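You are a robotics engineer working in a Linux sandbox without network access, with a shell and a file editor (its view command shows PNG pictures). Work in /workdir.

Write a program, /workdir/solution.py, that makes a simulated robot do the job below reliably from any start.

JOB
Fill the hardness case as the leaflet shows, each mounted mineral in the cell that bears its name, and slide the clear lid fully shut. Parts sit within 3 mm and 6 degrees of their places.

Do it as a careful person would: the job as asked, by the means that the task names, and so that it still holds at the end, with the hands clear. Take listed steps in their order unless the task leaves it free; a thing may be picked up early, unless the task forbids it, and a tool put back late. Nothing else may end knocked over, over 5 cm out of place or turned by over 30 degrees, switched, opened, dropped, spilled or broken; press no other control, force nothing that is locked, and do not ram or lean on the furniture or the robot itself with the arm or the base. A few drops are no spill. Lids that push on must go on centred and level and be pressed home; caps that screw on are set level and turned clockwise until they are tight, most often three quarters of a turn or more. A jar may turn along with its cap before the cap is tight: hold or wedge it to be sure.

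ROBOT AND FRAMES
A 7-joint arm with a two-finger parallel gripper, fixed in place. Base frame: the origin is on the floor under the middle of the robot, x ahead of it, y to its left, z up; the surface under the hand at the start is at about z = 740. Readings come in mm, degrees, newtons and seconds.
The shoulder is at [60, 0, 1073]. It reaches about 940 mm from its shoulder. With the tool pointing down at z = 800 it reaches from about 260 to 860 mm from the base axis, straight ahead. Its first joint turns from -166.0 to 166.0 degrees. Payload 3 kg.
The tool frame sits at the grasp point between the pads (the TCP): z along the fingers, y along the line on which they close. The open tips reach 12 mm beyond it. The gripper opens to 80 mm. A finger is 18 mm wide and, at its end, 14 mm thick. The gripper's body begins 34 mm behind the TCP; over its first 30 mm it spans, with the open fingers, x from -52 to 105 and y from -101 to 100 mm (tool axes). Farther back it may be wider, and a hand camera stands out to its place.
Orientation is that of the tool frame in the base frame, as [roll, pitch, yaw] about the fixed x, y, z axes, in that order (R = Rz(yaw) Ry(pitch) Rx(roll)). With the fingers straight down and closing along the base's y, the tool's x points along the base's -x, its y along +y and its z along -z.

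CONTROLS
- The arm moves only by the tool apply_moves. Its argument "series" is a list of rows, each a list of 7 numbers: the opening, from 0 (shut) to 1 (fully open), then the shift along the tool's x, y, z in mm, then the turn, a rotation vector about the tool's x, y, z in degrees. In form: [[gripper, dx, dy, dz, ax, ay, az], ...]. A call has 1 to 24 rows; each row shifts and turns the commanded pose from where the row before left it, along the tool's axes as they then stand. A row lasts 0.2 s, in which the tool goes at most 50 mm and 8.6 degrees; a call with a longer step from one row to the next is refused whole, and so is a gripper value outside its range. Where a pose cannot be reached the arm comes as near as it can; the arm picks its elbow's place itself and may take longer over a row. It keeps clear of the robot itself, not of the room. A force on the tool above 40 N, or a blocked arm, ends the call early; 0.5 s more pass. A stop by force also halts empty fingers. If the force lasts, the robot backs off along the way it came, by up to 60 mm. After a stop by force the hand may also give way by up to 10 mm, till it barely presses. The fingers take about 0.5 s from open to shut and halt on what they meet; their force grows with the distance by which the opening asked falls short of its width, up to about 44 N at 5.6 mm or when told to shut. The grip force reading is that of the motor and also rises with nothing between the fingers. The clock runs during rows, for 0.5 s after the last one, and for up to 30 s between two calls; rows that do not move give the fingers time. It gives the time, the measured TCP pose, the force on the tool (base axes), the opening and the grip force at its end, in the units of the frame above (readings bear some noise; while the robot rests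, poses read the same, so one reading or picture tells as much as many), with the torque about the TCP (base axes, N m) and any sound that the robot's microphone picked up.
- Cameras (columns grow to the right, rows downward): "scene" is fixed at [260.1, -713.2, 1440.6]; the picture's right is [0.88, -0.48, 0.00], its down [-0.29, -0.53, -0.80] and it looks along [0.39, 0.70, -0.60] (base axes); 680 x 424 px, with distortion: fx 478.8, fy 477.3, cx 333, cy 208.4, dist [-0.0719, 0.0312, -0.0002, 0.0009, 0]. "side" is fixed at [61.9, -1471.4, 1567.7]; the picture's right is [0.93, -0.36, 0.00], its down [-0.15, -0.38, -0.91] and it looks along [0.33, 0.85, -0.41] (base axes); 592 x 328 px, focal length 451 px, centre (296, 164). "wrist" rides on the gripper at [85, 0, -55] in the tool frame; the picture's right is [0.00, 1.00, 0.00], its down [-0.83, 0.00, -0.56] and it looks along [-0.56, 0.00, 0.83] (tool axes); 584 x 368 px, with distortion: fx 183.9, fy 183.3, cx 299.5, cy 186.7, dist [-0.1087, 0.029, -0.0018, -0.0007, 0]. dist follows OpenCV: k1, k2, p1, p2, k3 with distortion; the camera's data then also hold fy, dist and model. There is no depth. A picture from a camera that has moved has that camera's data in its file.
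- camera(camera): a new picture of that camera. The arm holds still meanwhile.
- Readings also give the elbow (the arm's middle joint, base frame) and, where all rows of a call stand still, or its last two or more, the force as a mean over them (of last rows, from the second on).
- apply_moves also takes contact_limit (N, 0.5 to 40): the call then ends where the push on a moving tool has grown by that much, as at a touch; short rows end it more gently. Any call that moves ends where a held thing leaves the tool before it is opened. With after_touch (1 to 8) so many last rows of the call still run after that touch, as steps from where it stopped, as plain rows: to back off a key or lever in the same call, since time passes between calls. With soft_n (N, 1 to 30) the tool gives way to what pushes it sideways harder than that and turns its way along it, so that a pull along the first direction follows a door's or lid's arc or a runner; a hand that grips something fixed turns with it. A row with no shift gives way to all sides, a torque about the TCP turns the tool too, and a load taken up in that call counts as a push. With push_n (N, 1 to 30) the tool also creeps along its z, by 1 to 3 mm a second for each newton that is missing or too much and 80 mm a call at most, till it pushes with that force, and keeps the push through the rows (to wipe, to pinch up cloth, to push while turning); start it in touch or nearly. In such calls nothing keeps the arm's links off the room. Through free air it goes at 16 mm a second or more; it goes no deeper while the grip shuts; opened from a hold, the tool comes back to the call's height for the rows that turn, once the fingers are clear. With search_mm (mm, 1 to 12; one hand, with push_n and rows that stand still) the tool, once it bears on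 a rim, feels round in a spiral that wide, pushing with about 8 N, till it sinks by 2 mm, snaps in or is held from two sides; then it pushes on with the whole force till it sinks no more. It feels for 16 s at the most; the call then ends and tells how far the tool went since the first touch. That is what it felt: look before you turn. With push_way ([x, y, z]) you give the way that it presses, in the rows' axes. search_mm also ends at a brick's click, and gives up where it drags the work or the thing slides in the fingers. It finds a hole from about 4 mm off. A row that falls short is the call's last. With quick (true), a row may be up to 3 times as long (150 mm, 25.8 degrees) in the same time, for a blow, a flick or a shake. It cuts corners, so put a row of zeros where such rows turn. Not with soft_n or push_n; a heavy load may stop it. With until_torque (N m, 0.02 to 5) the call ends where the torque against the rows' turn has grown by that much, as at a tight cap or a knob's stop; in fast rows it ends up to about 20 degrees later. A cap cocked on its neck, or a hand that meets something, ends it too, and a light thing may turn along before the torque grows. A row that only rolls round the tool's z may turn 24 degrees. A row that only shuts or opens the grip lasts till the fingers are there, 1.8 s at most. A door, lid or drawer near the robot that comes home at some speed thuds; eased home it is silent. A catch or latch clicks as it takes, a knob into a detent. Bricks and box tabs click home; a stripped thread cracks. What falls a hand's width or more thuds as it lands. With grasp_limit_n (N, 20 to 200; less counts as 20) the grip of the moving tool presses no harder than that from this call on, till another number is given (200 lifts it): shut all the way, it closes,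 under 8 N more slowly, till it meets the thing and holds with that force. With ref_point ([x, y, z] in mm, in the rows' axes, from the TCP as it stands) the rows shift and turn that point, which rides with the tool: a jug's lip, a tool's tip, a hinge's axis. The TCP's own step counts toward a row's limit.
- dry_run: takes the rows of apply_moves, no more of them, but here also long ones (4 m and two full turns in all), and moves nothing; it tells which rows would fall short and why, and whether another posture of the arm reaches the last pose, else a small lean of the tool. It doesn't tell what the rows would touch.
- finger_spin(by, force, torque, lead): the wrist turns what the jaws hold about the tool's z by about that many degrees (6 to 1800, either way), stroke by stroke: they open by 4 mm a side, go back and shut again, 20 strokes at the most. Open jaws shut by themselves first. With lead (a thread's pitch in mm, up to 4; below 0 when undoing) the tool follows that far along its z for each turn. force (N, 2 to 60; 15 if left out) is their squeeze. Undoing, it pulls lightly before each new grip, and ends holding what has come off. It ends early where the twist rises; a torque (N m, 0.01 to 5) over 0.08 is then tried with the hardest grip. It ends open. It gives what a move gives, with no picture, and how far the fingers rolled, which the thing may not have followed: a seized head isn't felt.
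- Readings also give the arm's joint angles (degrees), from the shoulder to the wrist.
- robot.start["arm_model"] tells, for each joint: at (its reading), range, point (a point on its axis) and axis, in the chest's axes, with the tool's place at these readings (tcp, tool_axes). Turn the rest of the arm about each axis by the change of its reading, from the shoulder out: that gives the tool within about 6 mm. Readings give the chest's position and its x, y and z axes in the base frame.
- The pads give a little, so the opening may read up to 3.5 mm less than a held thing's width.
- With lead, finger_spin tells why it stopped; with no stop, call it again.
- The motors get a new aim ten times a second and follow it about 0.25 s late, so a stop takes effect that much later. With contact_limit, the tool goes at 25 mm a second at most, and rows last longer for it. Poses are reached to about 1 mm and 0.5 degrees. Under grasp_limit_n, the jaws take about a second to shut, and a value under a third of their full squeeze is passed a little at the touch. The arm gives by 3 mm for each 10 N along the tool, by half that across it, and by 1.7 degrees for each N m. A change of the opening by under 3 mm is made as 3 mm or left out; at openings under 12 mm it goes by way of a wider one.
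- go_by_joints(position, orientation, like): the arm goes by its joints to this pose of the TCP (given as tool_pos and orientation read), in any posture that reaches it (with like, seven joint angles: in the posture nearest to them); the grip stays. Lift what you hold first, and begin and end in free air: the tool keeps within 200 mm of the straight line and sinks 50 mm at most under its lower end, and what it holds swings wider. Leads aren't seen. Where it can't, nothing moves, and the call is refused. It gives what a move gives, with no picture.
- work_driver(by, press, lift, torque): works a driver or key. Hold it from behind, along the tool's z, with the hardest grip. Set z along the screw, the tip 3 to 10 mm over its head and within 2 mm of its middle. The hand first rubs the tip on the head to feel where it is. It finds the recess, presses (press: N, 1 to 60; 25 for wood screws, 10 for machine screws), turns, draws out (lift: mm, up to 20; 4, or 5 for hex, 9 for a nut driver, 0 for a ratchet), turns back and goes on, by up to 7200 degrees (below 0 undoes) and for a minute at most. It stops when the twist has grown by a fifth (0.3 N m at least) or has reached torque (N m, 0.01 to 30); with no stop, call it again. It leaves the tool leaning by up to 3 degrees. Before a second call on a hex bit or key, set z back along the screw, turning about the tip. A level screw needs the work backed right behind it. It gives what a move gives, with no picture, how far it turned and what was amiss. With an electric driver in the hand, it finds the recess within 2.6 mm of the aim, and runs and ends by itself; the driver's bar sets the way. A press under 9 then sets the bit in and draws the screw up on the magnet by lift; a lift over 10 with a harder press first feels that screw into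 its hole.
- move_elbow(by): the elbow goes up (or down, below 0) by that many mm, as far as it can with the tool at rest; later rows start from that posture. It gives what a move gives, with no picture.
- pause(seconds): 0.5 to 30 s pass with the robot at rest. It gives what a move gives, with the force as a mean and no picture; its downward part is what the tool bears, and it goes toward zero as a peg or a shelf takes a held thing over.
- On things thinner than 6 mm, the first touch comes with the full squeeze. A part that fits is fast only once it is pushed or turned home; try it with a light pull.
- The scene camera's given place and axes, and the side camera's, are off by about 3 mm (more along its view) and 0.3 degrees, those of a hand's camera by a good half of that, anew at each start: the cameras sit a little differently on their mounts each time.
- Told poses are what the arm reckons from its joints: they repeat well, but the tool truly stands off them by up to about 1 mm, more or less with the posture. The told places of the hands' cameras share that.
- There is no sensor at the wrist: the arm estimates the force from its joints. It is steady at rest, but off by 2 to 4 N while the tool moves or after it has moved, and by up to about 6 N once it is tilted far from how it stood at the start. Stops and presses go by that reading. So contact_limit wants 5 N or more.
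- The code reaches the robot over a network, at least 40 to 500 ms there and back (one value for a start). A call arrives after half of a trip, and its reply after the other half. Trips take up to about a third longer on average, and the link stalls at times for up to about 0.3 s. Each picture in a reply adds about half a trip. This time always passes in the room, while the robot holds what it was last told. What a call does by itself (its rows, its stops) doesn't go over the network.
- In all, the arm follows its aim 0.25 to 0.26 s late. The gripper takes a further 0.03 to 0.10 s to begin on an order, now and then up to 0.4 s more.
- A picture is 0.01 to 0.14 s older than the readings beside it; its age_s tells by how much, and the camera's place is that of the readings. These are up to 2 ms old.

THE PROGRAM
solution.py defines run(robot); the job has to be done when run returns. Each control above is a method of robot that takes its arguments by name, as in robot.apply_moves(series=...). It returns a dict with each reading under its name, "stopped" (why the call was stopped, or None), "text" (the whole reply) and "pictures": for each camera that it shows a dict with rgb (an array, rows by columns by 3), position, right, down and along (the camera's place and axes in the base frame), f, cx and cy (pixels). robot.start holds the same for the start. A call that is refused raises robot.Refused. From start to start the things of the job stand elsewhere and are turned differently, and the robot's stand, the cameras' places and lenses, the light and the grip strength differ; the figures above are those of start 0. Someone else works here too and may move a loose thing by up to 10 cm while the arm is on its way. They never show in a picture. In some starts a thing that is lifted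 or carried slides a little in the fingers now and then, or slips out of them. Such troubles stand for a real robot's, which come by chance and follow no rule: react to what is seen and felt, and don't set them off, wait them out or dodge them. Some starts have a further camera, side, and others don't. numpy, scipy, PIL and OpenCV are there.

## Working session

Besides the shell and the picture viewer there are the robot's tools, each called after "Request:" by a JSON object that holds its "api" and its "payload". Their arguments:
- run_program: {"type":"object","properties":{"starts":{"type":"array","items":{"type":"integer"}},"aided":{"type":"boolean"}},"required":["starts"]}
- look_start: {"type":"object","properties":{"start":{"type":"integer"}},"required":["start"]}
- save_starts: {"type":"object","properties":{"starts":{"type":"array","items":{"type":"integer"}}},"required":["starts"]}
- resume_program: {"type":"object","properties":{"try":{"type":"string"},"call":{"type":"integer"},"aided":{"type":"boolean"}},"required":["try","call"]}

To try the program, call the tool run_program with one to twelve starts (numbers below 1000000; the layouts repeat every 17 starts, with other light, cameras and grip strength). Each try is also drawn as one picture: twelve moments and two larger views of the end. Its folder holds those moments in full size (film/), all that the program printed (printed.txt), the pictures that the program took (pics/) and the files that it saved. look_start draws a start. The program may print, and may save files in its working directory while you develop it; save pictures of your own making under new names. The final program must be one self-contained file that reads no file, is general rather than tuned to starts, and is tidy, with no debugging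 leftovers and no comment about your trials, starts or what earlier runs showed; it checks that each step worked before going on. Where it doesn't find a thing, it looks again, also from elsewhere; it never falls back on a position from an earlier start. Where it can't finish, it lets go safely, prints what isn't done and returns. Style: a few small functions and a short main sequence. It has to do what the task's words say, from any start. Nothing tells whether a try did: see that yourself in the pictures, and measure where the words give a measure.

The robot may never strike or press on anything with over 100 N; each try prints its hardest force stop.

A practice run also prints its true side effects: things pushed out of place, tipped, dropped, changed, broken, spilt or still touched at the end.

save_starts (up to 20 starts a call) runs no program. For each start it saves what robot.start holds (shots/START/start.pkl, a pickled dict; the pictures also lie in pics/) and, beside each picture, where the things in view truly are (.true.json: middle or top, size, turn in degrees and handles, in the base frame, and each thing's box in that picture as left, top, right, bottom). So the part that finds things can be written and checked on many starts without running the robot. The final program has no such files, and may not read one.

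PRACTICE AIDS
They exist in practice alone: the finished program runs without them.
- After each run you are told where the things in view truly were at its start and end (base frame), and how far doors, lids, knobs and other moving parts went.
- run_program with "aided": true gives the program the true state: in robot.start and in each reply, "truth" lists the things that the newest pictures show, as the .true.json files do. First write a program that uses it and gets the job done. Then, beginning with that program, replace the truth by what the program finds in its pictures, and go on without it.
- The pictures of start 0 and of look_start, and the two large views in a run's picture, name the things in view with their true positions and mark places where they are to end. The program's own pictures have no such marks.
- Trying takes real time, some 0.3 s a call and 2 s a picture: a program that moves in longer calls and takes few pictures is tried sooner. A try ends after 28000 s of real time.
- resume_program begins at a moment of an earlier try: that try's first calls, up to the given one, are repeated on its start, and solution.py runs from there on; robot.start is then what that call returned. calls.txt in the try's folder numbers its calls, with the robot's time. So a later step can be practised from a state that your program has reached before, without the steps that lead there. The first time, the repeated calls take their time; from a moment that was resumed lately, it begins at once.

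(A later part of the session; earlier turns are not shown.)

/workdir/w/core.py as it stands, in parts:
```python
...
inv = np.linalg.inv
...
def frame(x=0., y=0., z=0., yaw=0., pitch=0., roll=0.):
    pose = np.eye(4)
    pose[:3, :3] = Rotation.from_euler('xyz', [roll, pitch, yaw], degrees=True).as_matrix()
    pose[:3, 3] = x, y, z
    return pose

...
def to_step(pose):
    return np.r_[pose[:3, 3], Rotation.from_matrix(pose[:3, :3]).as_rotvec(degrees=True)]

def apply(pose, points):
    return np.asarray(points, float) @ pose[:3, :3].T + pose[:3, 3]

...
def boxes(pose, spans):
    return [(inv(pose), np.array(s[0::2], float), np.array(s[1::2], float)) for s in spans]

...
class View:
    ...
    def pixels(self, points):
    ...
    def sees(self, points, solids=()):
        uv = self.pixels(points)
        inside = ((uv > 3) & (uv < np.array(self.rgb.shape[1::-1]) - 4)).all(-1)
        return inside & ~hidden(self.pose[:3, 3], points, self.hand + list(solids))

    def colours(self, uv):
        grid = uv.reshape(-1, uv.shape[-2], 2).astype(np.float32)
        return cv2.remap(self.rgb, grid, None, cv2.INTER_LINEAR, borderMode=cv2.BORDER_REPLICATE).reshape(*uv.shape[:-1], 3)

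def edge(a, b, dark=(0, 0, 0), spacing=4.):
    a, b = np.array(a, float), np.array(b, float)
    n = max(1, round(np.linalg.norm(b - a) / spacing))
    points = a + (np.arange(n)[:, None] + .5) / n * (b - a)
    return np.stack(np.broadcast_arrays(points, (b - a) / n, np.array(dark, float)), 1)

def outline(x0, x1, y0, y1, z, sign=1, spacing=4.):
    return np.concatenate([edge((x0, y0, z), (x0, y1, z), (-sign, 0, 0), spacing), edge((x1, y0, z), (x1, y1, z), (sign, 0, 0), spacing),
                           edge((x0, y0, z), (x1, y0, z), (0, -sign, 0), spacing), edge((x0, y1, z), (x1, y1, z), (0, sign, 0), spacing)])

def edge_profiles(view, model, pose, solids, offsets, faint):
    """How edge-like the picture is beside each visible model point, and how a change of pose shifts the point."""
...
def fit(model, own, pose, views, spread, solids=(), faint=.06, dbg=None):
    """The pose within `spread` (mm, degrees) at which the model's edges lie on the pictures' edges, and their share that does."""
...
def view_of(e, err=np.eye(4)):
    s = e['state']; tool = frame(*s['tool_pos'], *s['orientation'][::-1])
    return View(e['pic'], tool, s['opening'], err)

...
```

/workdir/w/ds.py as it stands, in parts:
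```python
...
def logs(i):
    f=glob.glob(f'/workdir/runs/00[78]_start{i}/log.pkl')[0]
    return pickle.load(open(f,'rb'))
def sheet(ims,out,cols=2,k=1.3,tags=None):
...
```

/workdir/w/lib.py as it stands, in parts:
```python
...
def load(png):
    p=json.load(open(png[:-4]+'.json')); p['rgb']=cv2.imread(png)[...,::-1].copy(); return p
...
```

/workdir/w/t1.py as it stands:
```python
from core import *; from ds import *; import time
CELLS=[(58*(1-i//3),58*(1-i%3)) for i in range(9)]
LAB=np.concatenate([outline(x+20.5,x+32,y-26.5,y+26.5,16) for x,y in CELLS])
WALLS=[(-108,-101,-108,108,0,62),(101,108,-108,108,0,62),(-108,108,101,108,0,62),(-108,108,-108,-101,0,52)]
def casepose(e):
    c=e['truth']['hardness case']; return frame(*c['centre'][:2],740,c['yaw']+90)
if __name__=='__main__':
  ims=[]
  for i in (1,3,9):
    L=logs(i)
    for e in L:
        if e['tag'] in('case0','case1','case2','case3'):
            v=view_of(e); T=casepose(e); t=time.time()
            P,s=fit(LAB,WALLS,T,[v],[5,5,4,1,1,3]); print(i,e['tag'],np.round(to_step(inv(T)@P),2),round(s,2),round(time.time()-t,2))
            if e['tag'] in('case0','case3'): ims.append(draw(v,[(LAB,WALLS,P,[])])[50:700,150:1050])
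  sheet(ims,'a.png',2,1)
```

View /workdir/w/a.png

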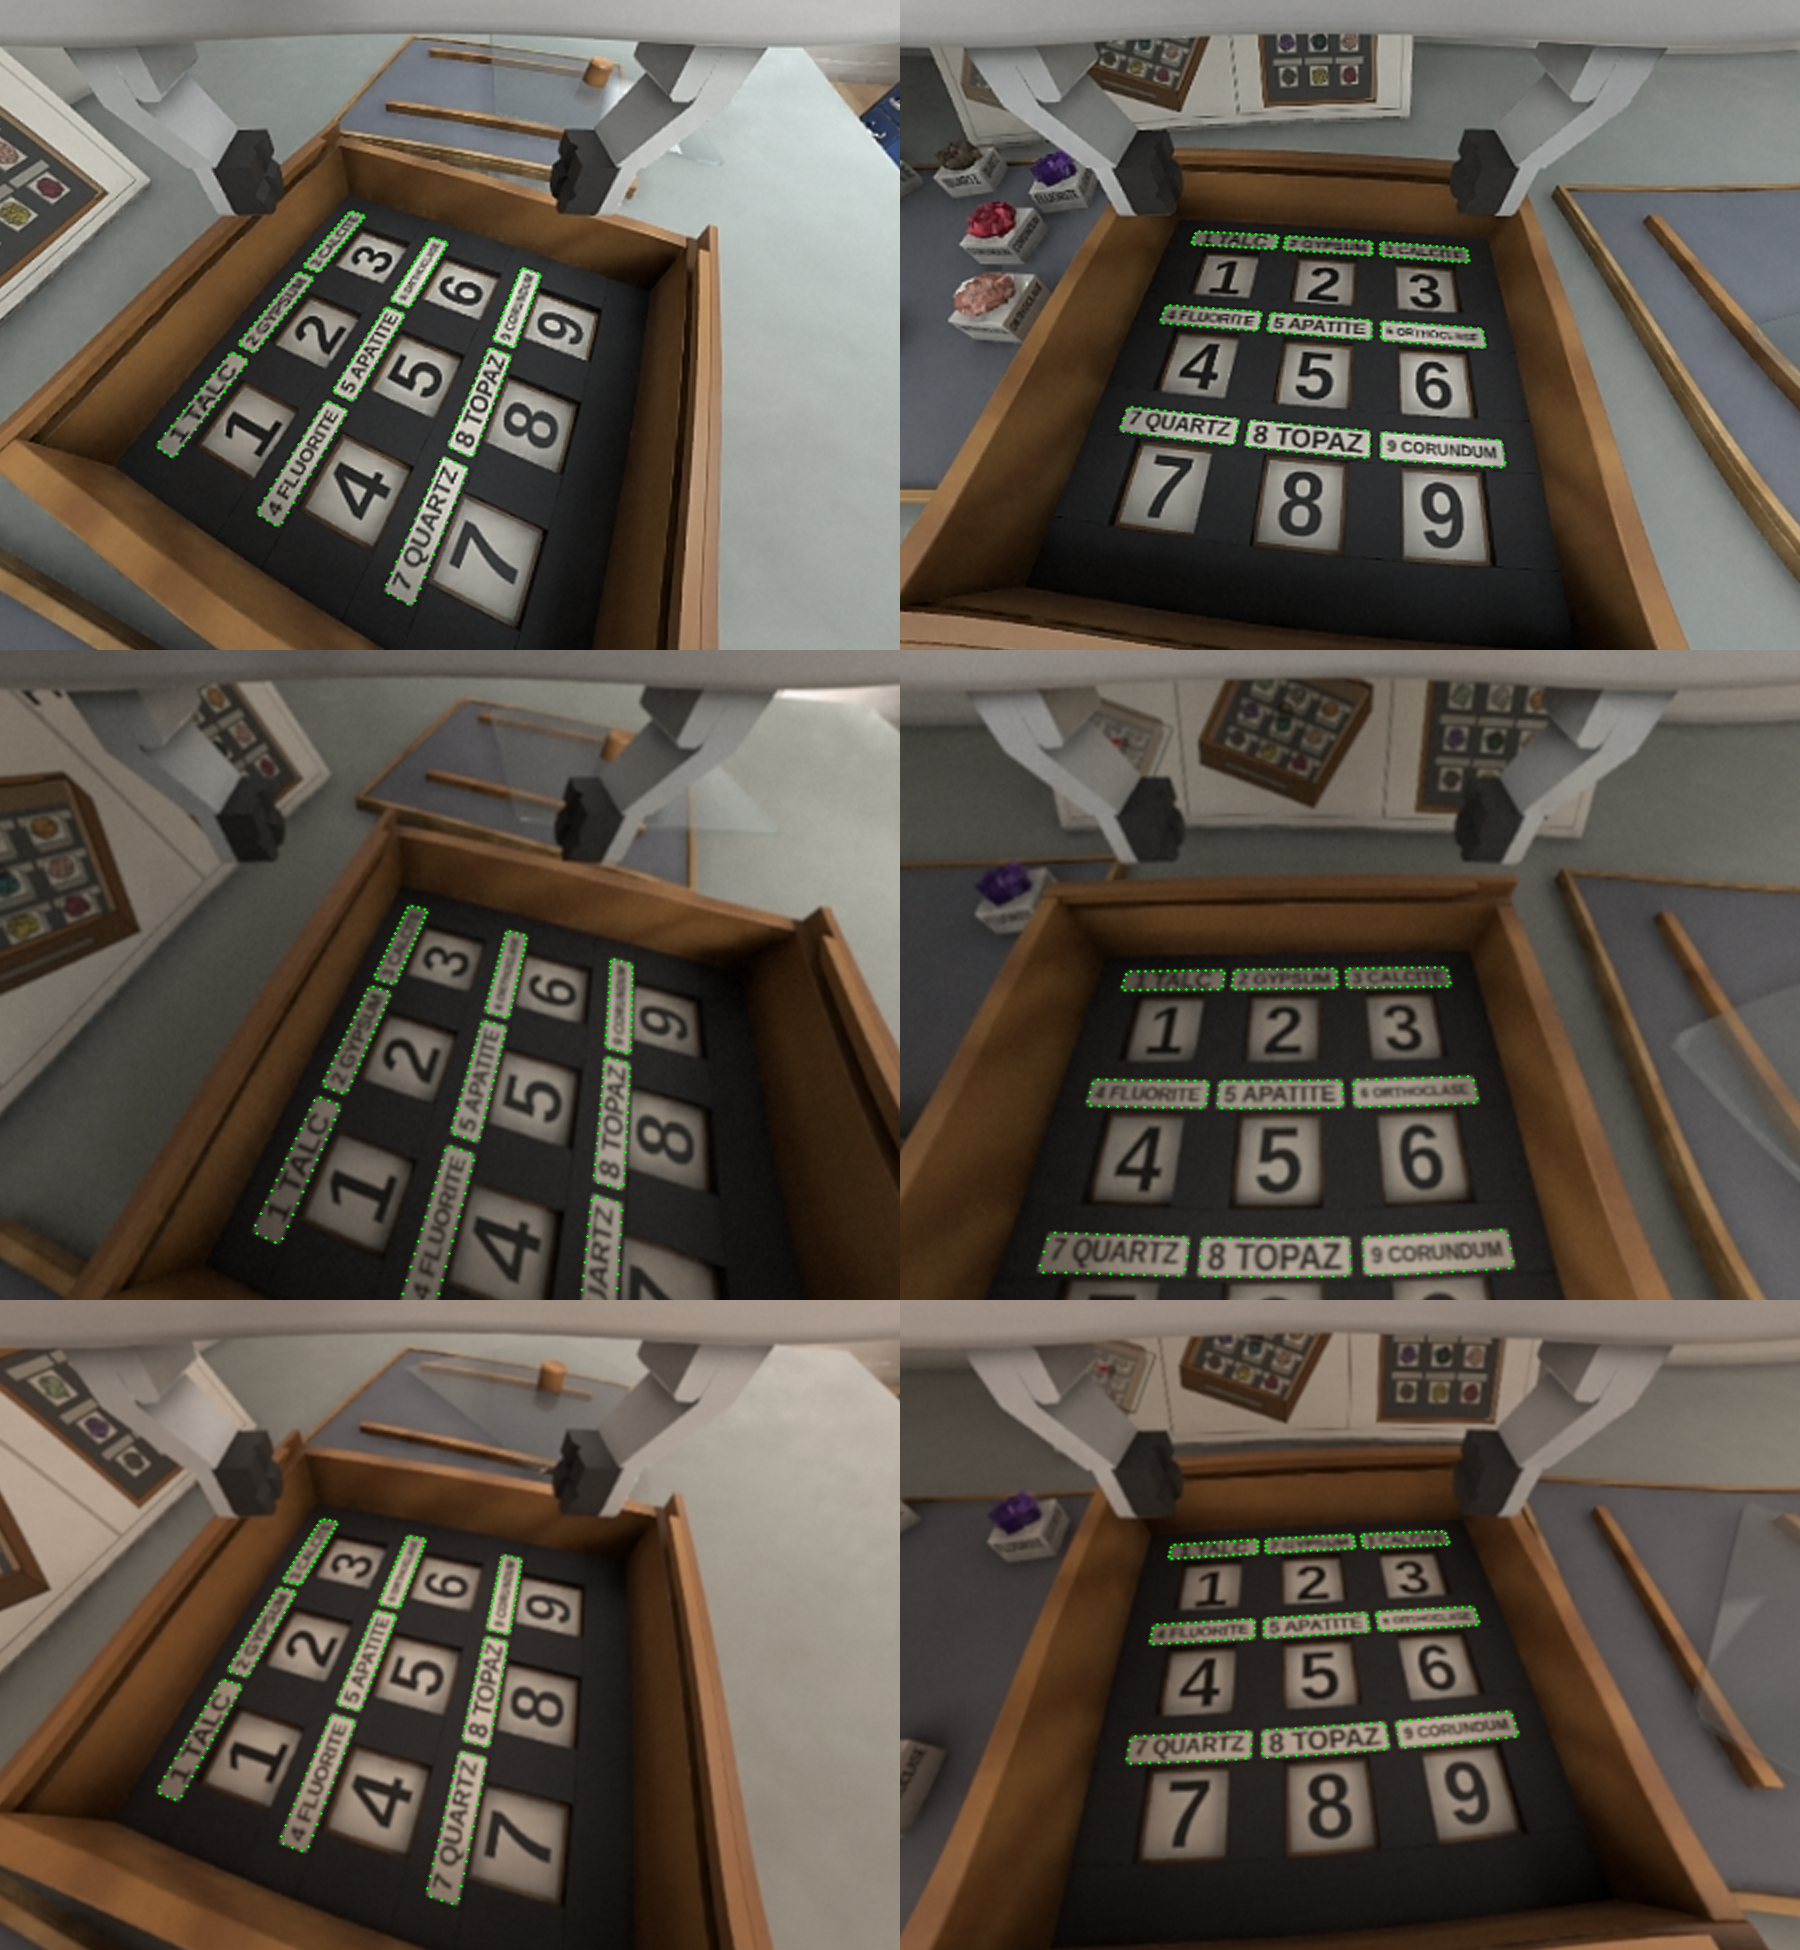

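```bash
cd /workdir/w; cat > t2.py <<'E'
from t1 import *; import pickle
out=[]
for i in range(17):
    for e in logs(i):
        if e['tag'][:4] in('case','full') or e['tag'].split()[0] in('above','placed'):
            v=view_of(e); T=casepose(e); d={}
            sol=[]
            for n,t in e['truth'].items():
                if n.startswith('mounted'): sol+=boxes(frame(*t['centre'][:2],t['foot_top_z'][0],t['yaw']),[(-19,19,-19,19,-2,22),(-16,16,-16,16,0,38)])
            P,s=fit(LAB,WALLS,T,[v],[5,5,4,1,1,3],sol,dbg=d)
            if s>.6 and len(d['res'])>150: out.append((i,e['tag'],v,P,sol))
pickle.dump(out,open('casefits.pkl','wb')); print(len(out))
E
python t2.py; cat > t3.py <<'E'
from t1 import *; import pickle
F=pickle.load(open('casefits.pkl','rb'))
def avg(z,x0,x1,y0,y1,res,sel,cells=[(0,0)],walls=WALLS):
    X,Y=np.meshgrid(np.arange(x1,x0,-res),np.arange(y1,y0,-res),indexing='ij'); acc=0;n=1e-6
    for i,tag,v,P,sol in F:
        if not sel(i,tag): continue
        for cx,cy in cells:
            W=apply(P,np.stack([X+cx,Y+cy,X*0+z],-1)); ok=v.sees(W,sol+boxes(P,walls))[...,None]
            acc=acc+v.colours(v.pixels(W))*ok; n=n+ok
    return acc/n
sel=lambda i,t:t[:4]=='case' and i in(1,7,8,12,5,6)
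a=avg(16,-30,40,-30,30,.1,sel,CELLS[3:]); b=avg(10,-30,40,-30,30,.1,sel,CELLS[3:])
for im in(a,b):
    im*=1.6
    for k in range(0,700,50): im[k,:8]=im[k,-8:]=(0,255,0)
    for k in range(0,600,50): im[:8,k]=im[-8:,k]=(0,255,0)
sheet([a,b],'a.png',2,1.2)
E
python t3.py
```

```text
118
```

View /workdir/w/a.png

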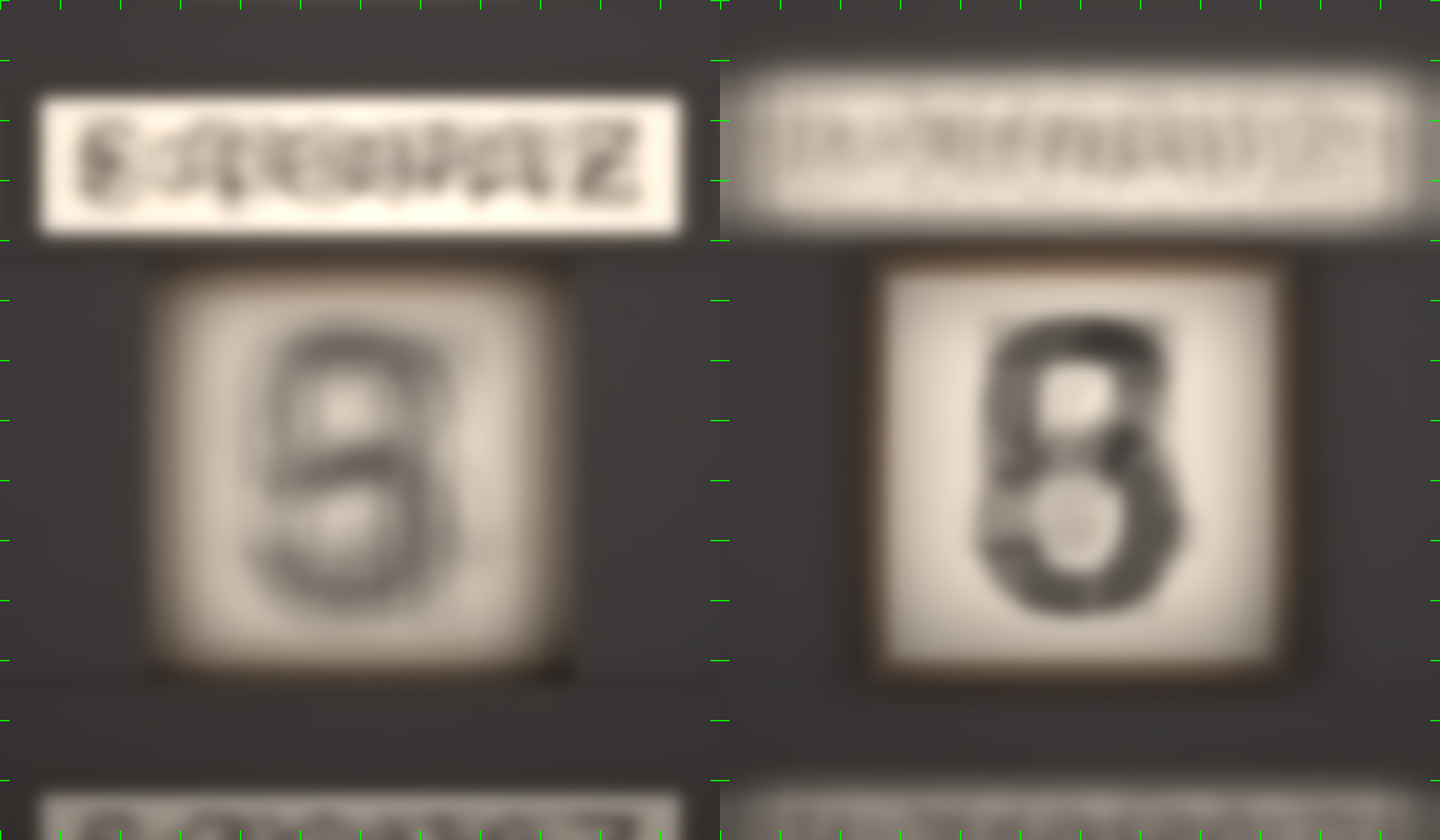

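```bash
cd /workdir/w; cat > t4.py <<'E'
from t1 import *; import pickle
F=pickle.load(open('casefits.pkl','rb'))
OFF=frame(1.0)
def tri(name,m,ax,walls=WALLS,extra=[],reach=4,sel=lambda i,t:True,ax2=2):
    A=[];b=[];w=[];nv=0
    off=np.arange(-reach,reach+.1,.25*2)
    for i,tag,v,P,sol in F:
        if not sel(i,tag): continue
        P=P@OFF
        pr,sl,k=edge_profiles(v,m,P,boxes(P,list(walls)+extra)+sol,off,.06)
        if len(pr): A.append(sl[:,[ax,ax2]]); b.append(pr)
    A=np.concatenate(A); pr=np.concatenate(b); s=np.zeros(2)
    for wd in (3,2,1.5,1,1,1,1,1,1,1,1):
        W=pr*np.exp(-.5*((off-(A@s)[:,None])/wd)**2); ms=W.sum(1); aim=W@off/(ms+1e-9); tr=ms**2/(ms**2+.5)
        s=np.linalg.solve(A.T*tr@A+np.eye(2)*.01,A.T*tr@aim)
    r=aim-A@s
    print('%-22s'%name,'d %.2f dz %.2f'%tuple(s),'n',len(r),'trust %.2f rms %.2f'%(tr.mean(),np.sqrt((tr*r*r).sum()/tr.sum())))
foam=[(x+a,x+b,y+c,y+d,0,15.9) for x,y in CELLS for a,b,c,d in((17.8,25,-25,25),(-25,-17.8,-25,25),(-25,25,17.8,25),(-25,25,-25,-17.8))]
cs=lambda f:np.concatenate([f(x,y) for x,y in CELLS])
if __name__=='__main__':
  tri('label near',cs(lambda x,y:edge((x+19.5,y-26,16),(x+19.5,y+26,16),(-1,0,0))),0)
  tri('label far',cs(lambda x,y:edge((x+31,y-26,16),(x+31,y+26,16),(1,0,0))),0)
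  tri('label left',cs(lambda x,y:edge((x+20,y+26.5,16),(x+30,y+26.5,16),(0,1,0))),1)
  tri('label right',cs(lambda x,y:edge((x+20,y-26.5,16),(x+30,y-26.5,16),(0,-1,0))),1)
  for s in(1,-1):
    tri('card x%+d'%s,cs(lambda x,y:edge((x+16.4*s,y-14,10),(x+16.4*s,y+14,10),(s,0,0))),0,extra=foam)
    tri('card y%+d'%s,cs(lambda x,y:edge((x-14,y+16.4*s,10),(x+14,y+16.4*s,10),(0,s,0))),1,extra=foam)
    big=[(x+a,x+b,y+c,y+d,0,15.9) for x,y in CELLS for a,b,c,d in([(15.9,25,-25,25)])]
  for s in(1,-1):
    tri('rim out x%+d'%s,edge((109*s,-85,63),(109*s,105,63)),0,reach=5)
    tri('rim in x%+d'%s,edge((100*s,-85,63),(100*s,95,63)),0,reach=5)
    tri('floor x%+d'%s,edge((100*s,-95,16),(100*s,95,16),(-s,0,0)),0,reach=5)
    tri('floor y%+d'%s,edge((-95,100*s,16),(95,100*s,16),(0,-s,0)),1,reach=5)
    tri('groove x%+d'%s,edge((100*s,-95,53),(100*s,95,53)),0,reach=5)
  tri('rim out left',edge((-105,109,63),(105,109,63)),1,reach=5)
  tri('rim in left',edge((-95,100,63),(95,100,63)),1,reach=5)
  tri('rim out right',edge((-95,-109,53),(95,-109,53)),1,reach=5)
  tri('rim in right',edge((-95,-100,53),(95,-100,53)),1,reach=5)
  tri('foot front',edge((-109,-105,0),(-109,105,0)),0,reach=5)
E
python t4.py; cat > t5.py <<'E'
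from t3 import *
def face(fn,sel):
    acc=0;n=1e-6
    for i,tag,v,P,sol in F:
        if not sel(i,tag): continue
        P=P@frame(1.); W=apply(P,fn); ok=v.sees(W,sol+boxes(P,WALLS))[...,None]
        acc=acc+v.colours(v.pixels(W))*ok; n=n+ok
    return acc/n
Z,Y=np.meshgrid(np.arange(70,-10,-.2),np.arange(120,-120,-.2),indexing='ij')
a=face(np.stack([Y*0-109,Y,Z],-1),lambda i,t:t.split()[-1] in('quartz','topaz','corundum'))
b=face(np.stack([Y*0+100,Y,Z],-1),lambda i,t:t in('case2','case3','placed gypsum','placed calcite'))
for im in(a,b):
    im*=1.6
    for k in range(0,400,50): im[k,:12]=im[k,-12:]=(0,255,0)
    for k in range(0,1200,50): im[:8,k]=im[-8:,k]=(0,255,0)
sheet([a,b],'a.png',1,1.4)
E
python t5.py
```

```text
label near             d 0.07 dz -0.34 n 11646 trust 0.80 rms 0.20
label far              d -0.09 dz 0.25 n 12091 trust 0.79 rms 0.20
label left             d 0.19 dz 0.05 n 1910 trust 0.82 rms 0.12
label right            d -0.18 dz 0.04 n 1942 trust 0.82 rms 0.14
card x+1               d -0.19 dz 0.68 n 6012 trust 0.85 rms 0.22
card y+1               d -0.19 dz 0.20 n 3943 trust 0.86 rms 0.20
card x-1               d 0.26 dz 1.25 n 3429 trust 0.86 rms 0.26
card y-1               d 0.30 dz 0.40 n 4004 trust 0.86 rms 0.31
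rim out x+1            d -0.14 dz -0.30 n 2849 trust 0.76 rms 0.26
rim in x+1             d 0.10 dz -0.15 n 3091 trust 0.69 rms 0.24
floor x+1              d 0.18 dz -0.26 n 4139 trust 0.69 rms 0.35
floor y+1              d -0.11 dz -0.03 n 4361 trust 0.74 rms 0.29
groove x+1             d 0.67 dz -0.39 n 3924 trust 0.78 rms 0.24
rim out x-1            d 0.47 dz 0.02 n 2491 trust 0.72 rms 0.31
rim in x-1             d 0.33 dz 0.02 n 3365 trust 0.80 rms 0.28
floor x-1              d 0.36 dz 0.92 n 4058 trust 0.68 rms 0.34
floor y-1              d 0.11 dz -0.18 n 4441 trust 0.69 rms 0.28
groove x-1             d 0.36 dz 0.89 n 3769 trust 0.66 rms 0.34
rim out left           d -0.23 dz -0.32 n 3858 trust 0.79 rms 0.27
rim in left            d 0.19 dz -0.57 n 3674 trust 0.70 rms 0.44
rim out right          d 0.50 dz -0.27 n 3885 trust 0.75 rms 0.29
rim in right           d -0.02 dz -0.48 n 3987 trust 0.80 rms 0.39Traceback (most recent call last):
  File "/workdir/w/t4.py", line 39, in <module>
    tri('foot front',edge((-109,-105,0),(-109,105,0)),0,reach=5)
    ~~~^^^^^^^^^^^^^^^^^^^^^^^^^^^^^^^^^^^^^^^^^^^^^^^^^^^^^^^^^
  File "/workdir/w/t4.py", line 12, in tri
    A=np.concatenate(A); pr=np.concatenate(b); s=np.zeros(2)
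ValueError: need at least one array to concatenate
Traceback (most recent call last):
  File "/workdir/w/t5.py", line 14, in <module>
    for k in range(0,400,50): im[k,:12]=im[k,-12:]=(0,255,0)
                              ~~^^^^^^^
TypeError: 'float' object does not support item assignment
```

View /workdir/w/a.png

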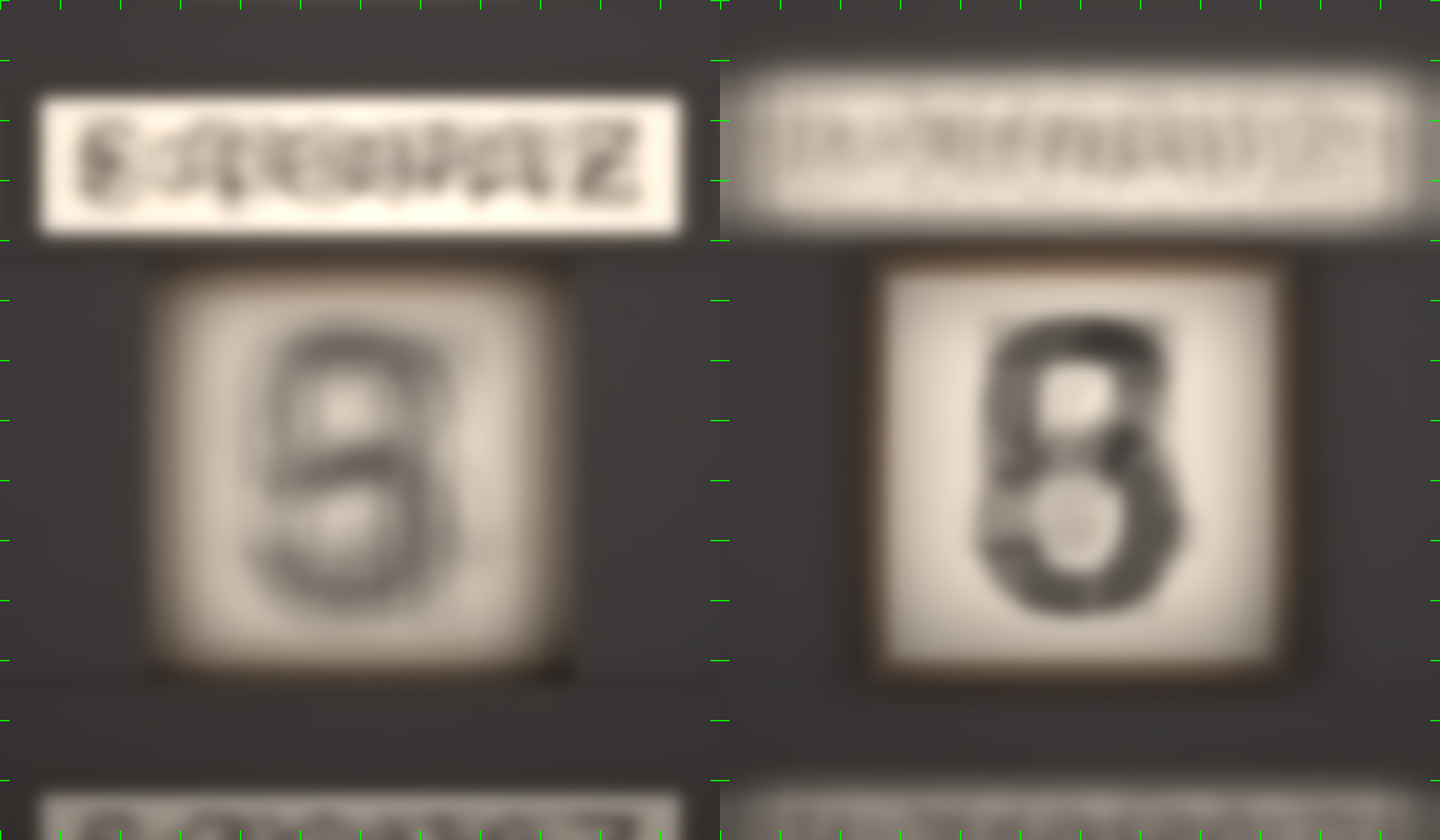

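```bash
cd /workdir/w; cat > models.py <<'E'
from core import *
CELLS=[(58*(1-i//3),58*(1-i%3)) for i in range(9)]
LAB=np.concatenate([outline(x+19.5,x+31,y-26.7,y+26.7,16.3) for x,y in CELLS])
RIM=np.concatenate([edge((x,-85,63),(x,95,63)) for x in(-108.7,-100,100,108.7)]+[edge((-95,y,z),(95,y,z)) for y,z in((108.7,63),(100,63),(-100,53),(-108.7,53))]+[outline(-100,100,-100,100,16,-1)])
CASE=np.concatenate([LAB,RIM])
WALLS=[(-108,-100.7,-108,108,1,62.5),(100.7,108,-108,108,1,62.5),(-108,108,100.7,108,1,62.5),(-108,108,-108,-100.7,1,52.5)]
def casepose(e):
    c=e['truth']['hardness case']; return frame(*c['centre'][:2],740,c['yaw']+90)
def truesol(e,skip=None):
    sol=[]
    for n,t in e['truth'].items():
        if n.startswith('mounted') and n[8:]!=skip: sol+=boxes(frame(*t['centre'][:2],t['foot_top_z'][0],t['yaw']),[(-19,19,-19,19,-2,22),(-15,15,-15,15,0,37)])
    return sol
E
cat > t2.py <<'E'
from models import *; from ds import *; import pickle
out=[]
for i in range(17):
    for e in logs(i):
        if e['tag'][:4] in('case','full') or e['tag'].split()[0] in('above','placed'):
            v=view_of(e); T=casepose(e); d={}; sol=truesol(e)
            P,s=fit(CASE,WALLS,T,[v],[5,5,4,.5,.5,3],sol,dbg=d)
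            if i in(1,4): print(i,e['tag'],np.round(to_step(inv(T)@P),1),round(s,2),len(d['res']))
            if s>.6: out.append((i,e['tag'],v,P,sol))
pickle.dump(out,open('casefits.pkl','wb')); print(len(out))
E
python t2.py; cat > t5.py <<'E'
from models import *; from ds import *
F=pickle.load(open('casefits.pkl','rb'))
def face(fn,sel):
    acc=0;n=1e-6
    for i,tag,v,P,sol in F:
        if not sel(i,tag): continue
        W=apply(P,fn); ok=v.sees(W,sol+boxes(P,WALLS))[...,None]
        acc=acc+v.colours(v.pixels(W))*ok; n=n+ok
    return acc/n
Z,Y=np.meshgrid(np.arange(70,-10,-.2),np.arange(120,-120,-.2),indexing='ij')
a=face(np.stack([Y*0-109,Y,Z],-1),lambda i,t:t.split()[-1] in('quartz','topaz','corundum'))
b=face(np.stack([Y*0+100,Y,Z],-1),lambda i,t:t in('case2','case3','placed gypsum','placed calcite'))
for im in(a,b):
    im*=1.6
    for k in range(0,400,50): im[k,:12]=im[k,-12:]=(0,255,0)
    for k in range(0,1200,50): im[:8,k]=im[-8:,k]=(0,255,0)
sheet([a,b],'a.png',1,1.4)
E
python t5.py
```

```text
1 case0 [-0.6  1.3 -1.8  0.  -0.  -0.3] 0.74 744
1 case1 [-1.6  1.5 -1.7 -0.1  0.2 -0.3] 0.75 747
1 case2 [-1.3  1.8 -1.6  0.1  0.1 -0.3] 0.75 696
1 case3 [-0.9  1.9 -1.7  0.1  0.1 -0.3] 0.75 759
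1 above calcite [-0.8  1.9 -1.6  0.1  0.  -0.3] 0.73 347
1 placed calcite [-0.7  1.9 -1.6  0.1  0.  -0.3] 0.72 560
1 above gypsum [-0.7  2.  -1.6  0.1 -0.  -0.3] 0.71 361
1 placed gypsum [-1.1  1.9 -1.6  0.1  0.   0.2] 0.75 541
1 above fluorite [-0.9  1.6 -1.6  0.1  0.1  0.2] 0.73 287
1 placed fluorite [-1.3  1.7 -1.7  0.   0.1  0.2] 0.73 604
1 above orthoclase [-1.   1.5 -2.   0.1  0.1  0.2] 0.72 290
1 placed orthoclase [-0.9  1.6 -1.6  0.1  0.1  0.2] 0.72 559
1 above apatite [-1.   1.7 -1.8  0.1 -0.1  0.2] 0.66 310
1 placed apatite [-1.   1.6 -1.9  0.1  0.1  0.2] 0.74 586
1 above quartz [-1.1  1.6 -1.8  0.   0.2  0.1] 0.66 186
1 placed quartz [-0.6  1.2 -1.7 -0.   0.1  0.3] 0.67 493
1 above corundum [-0.9  1.  -1.4  0.   0.2  0.4] 0.57 141
1 placed corundum [-0.1  0.7 -1.6  0.1  0.1  0.1] 0.69 429
1 above topaz [-0.3  1.4 -1.5 -0.1  0.2 -0.1] 0.7 217
1 placed topaz [-0.8  1.5 -1.8  0.   0.1 -0.2] 0.69 458
1 full0 [-1.5  1.8 -1.6  0.   0.1 -0.1] 0.7 610
1 full1 [-1.5  1.3 -1.5 -0.   0.1 -0.2] 0.72 521
4 case0 [-1.9  1.  -0.4 -0.1  0.1  0. ] 0.73 738
4 case1 [-0.7 -1.2 -0.5 -0.3 -0.   0. ] 0.75 745
4 case2 [-2.2 -0.8  0.2 -0.1  0.1  0.1] 0.74 697
4 case3 [-2.  -0.5 -0.6 -0.2  0.1  0.1] 0.75 761
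4 above talc [-1.7 -0.3  0.  -0.2 -0.1  0.1] 0.72 335
4 placed talc [-1.9 -0.4  0.1 -0.3  0.1  0.1] 0.75 559
4 above calcite [-1.9 -0.1 -0.5 -0.2 -0.   0.1] 0.77 300
4 placed calcite [-2.2 -0.5 -0.5 -0.2  0.1  0.1] 0.78 521
4 above fluorite [-1.7 -0.1 -0.2 -0.2  0.   0.1] 0.75 283
4 placed fluorite [-1.9 -0.4 -0.  -0.2  0.1  0.1] 0.77 567
4 above orthoclase [-1.8 -0.1 -0.4 -0.2 -0.1  0.1] 0.77 248
4 placed orthoclase [-2.1 -0.5 -0.8 -0.2  0.2  0.1] 0.77 524
4 above apatite [-1.7  0.  -0.2 -0.2  0.   0.1] 0.72 287
4 placed apatite [-1.8 -0.4 -0.4 -0.1  0.1  0.1] 0.74 613
4 above quartz [-1.7  0.1 -0.5 -0.2  0.2  0.1] 0.71 188
4 placed quartz [-1.7 -0.2 -0.3 -0.2  0.2  0. ] 0.73 460
4 above corundum [-1.8  0.1 -0.9 -0.1  0.2  0.1] 0.66 154
4 placed corundum [-1.7 -0.2 -0.9 -0.2  0.1 -0.3] 0.71 422
4 above topaz [-1.7  0.3 -0.4 -0.3  0.2 -0.4] 0.69 209
4 placed topaz [-1.4 -0.2 -0.6 -0.2  0.1 -0.3] 0.7 480
4 full0 [-2.  -0.7  0.2 -0.1  0.1 -0.3] 0.72 650
4 full1 [-0.1 -1.  -0.7 -0.2 -0.  -0.4] 0.71 541
175
```

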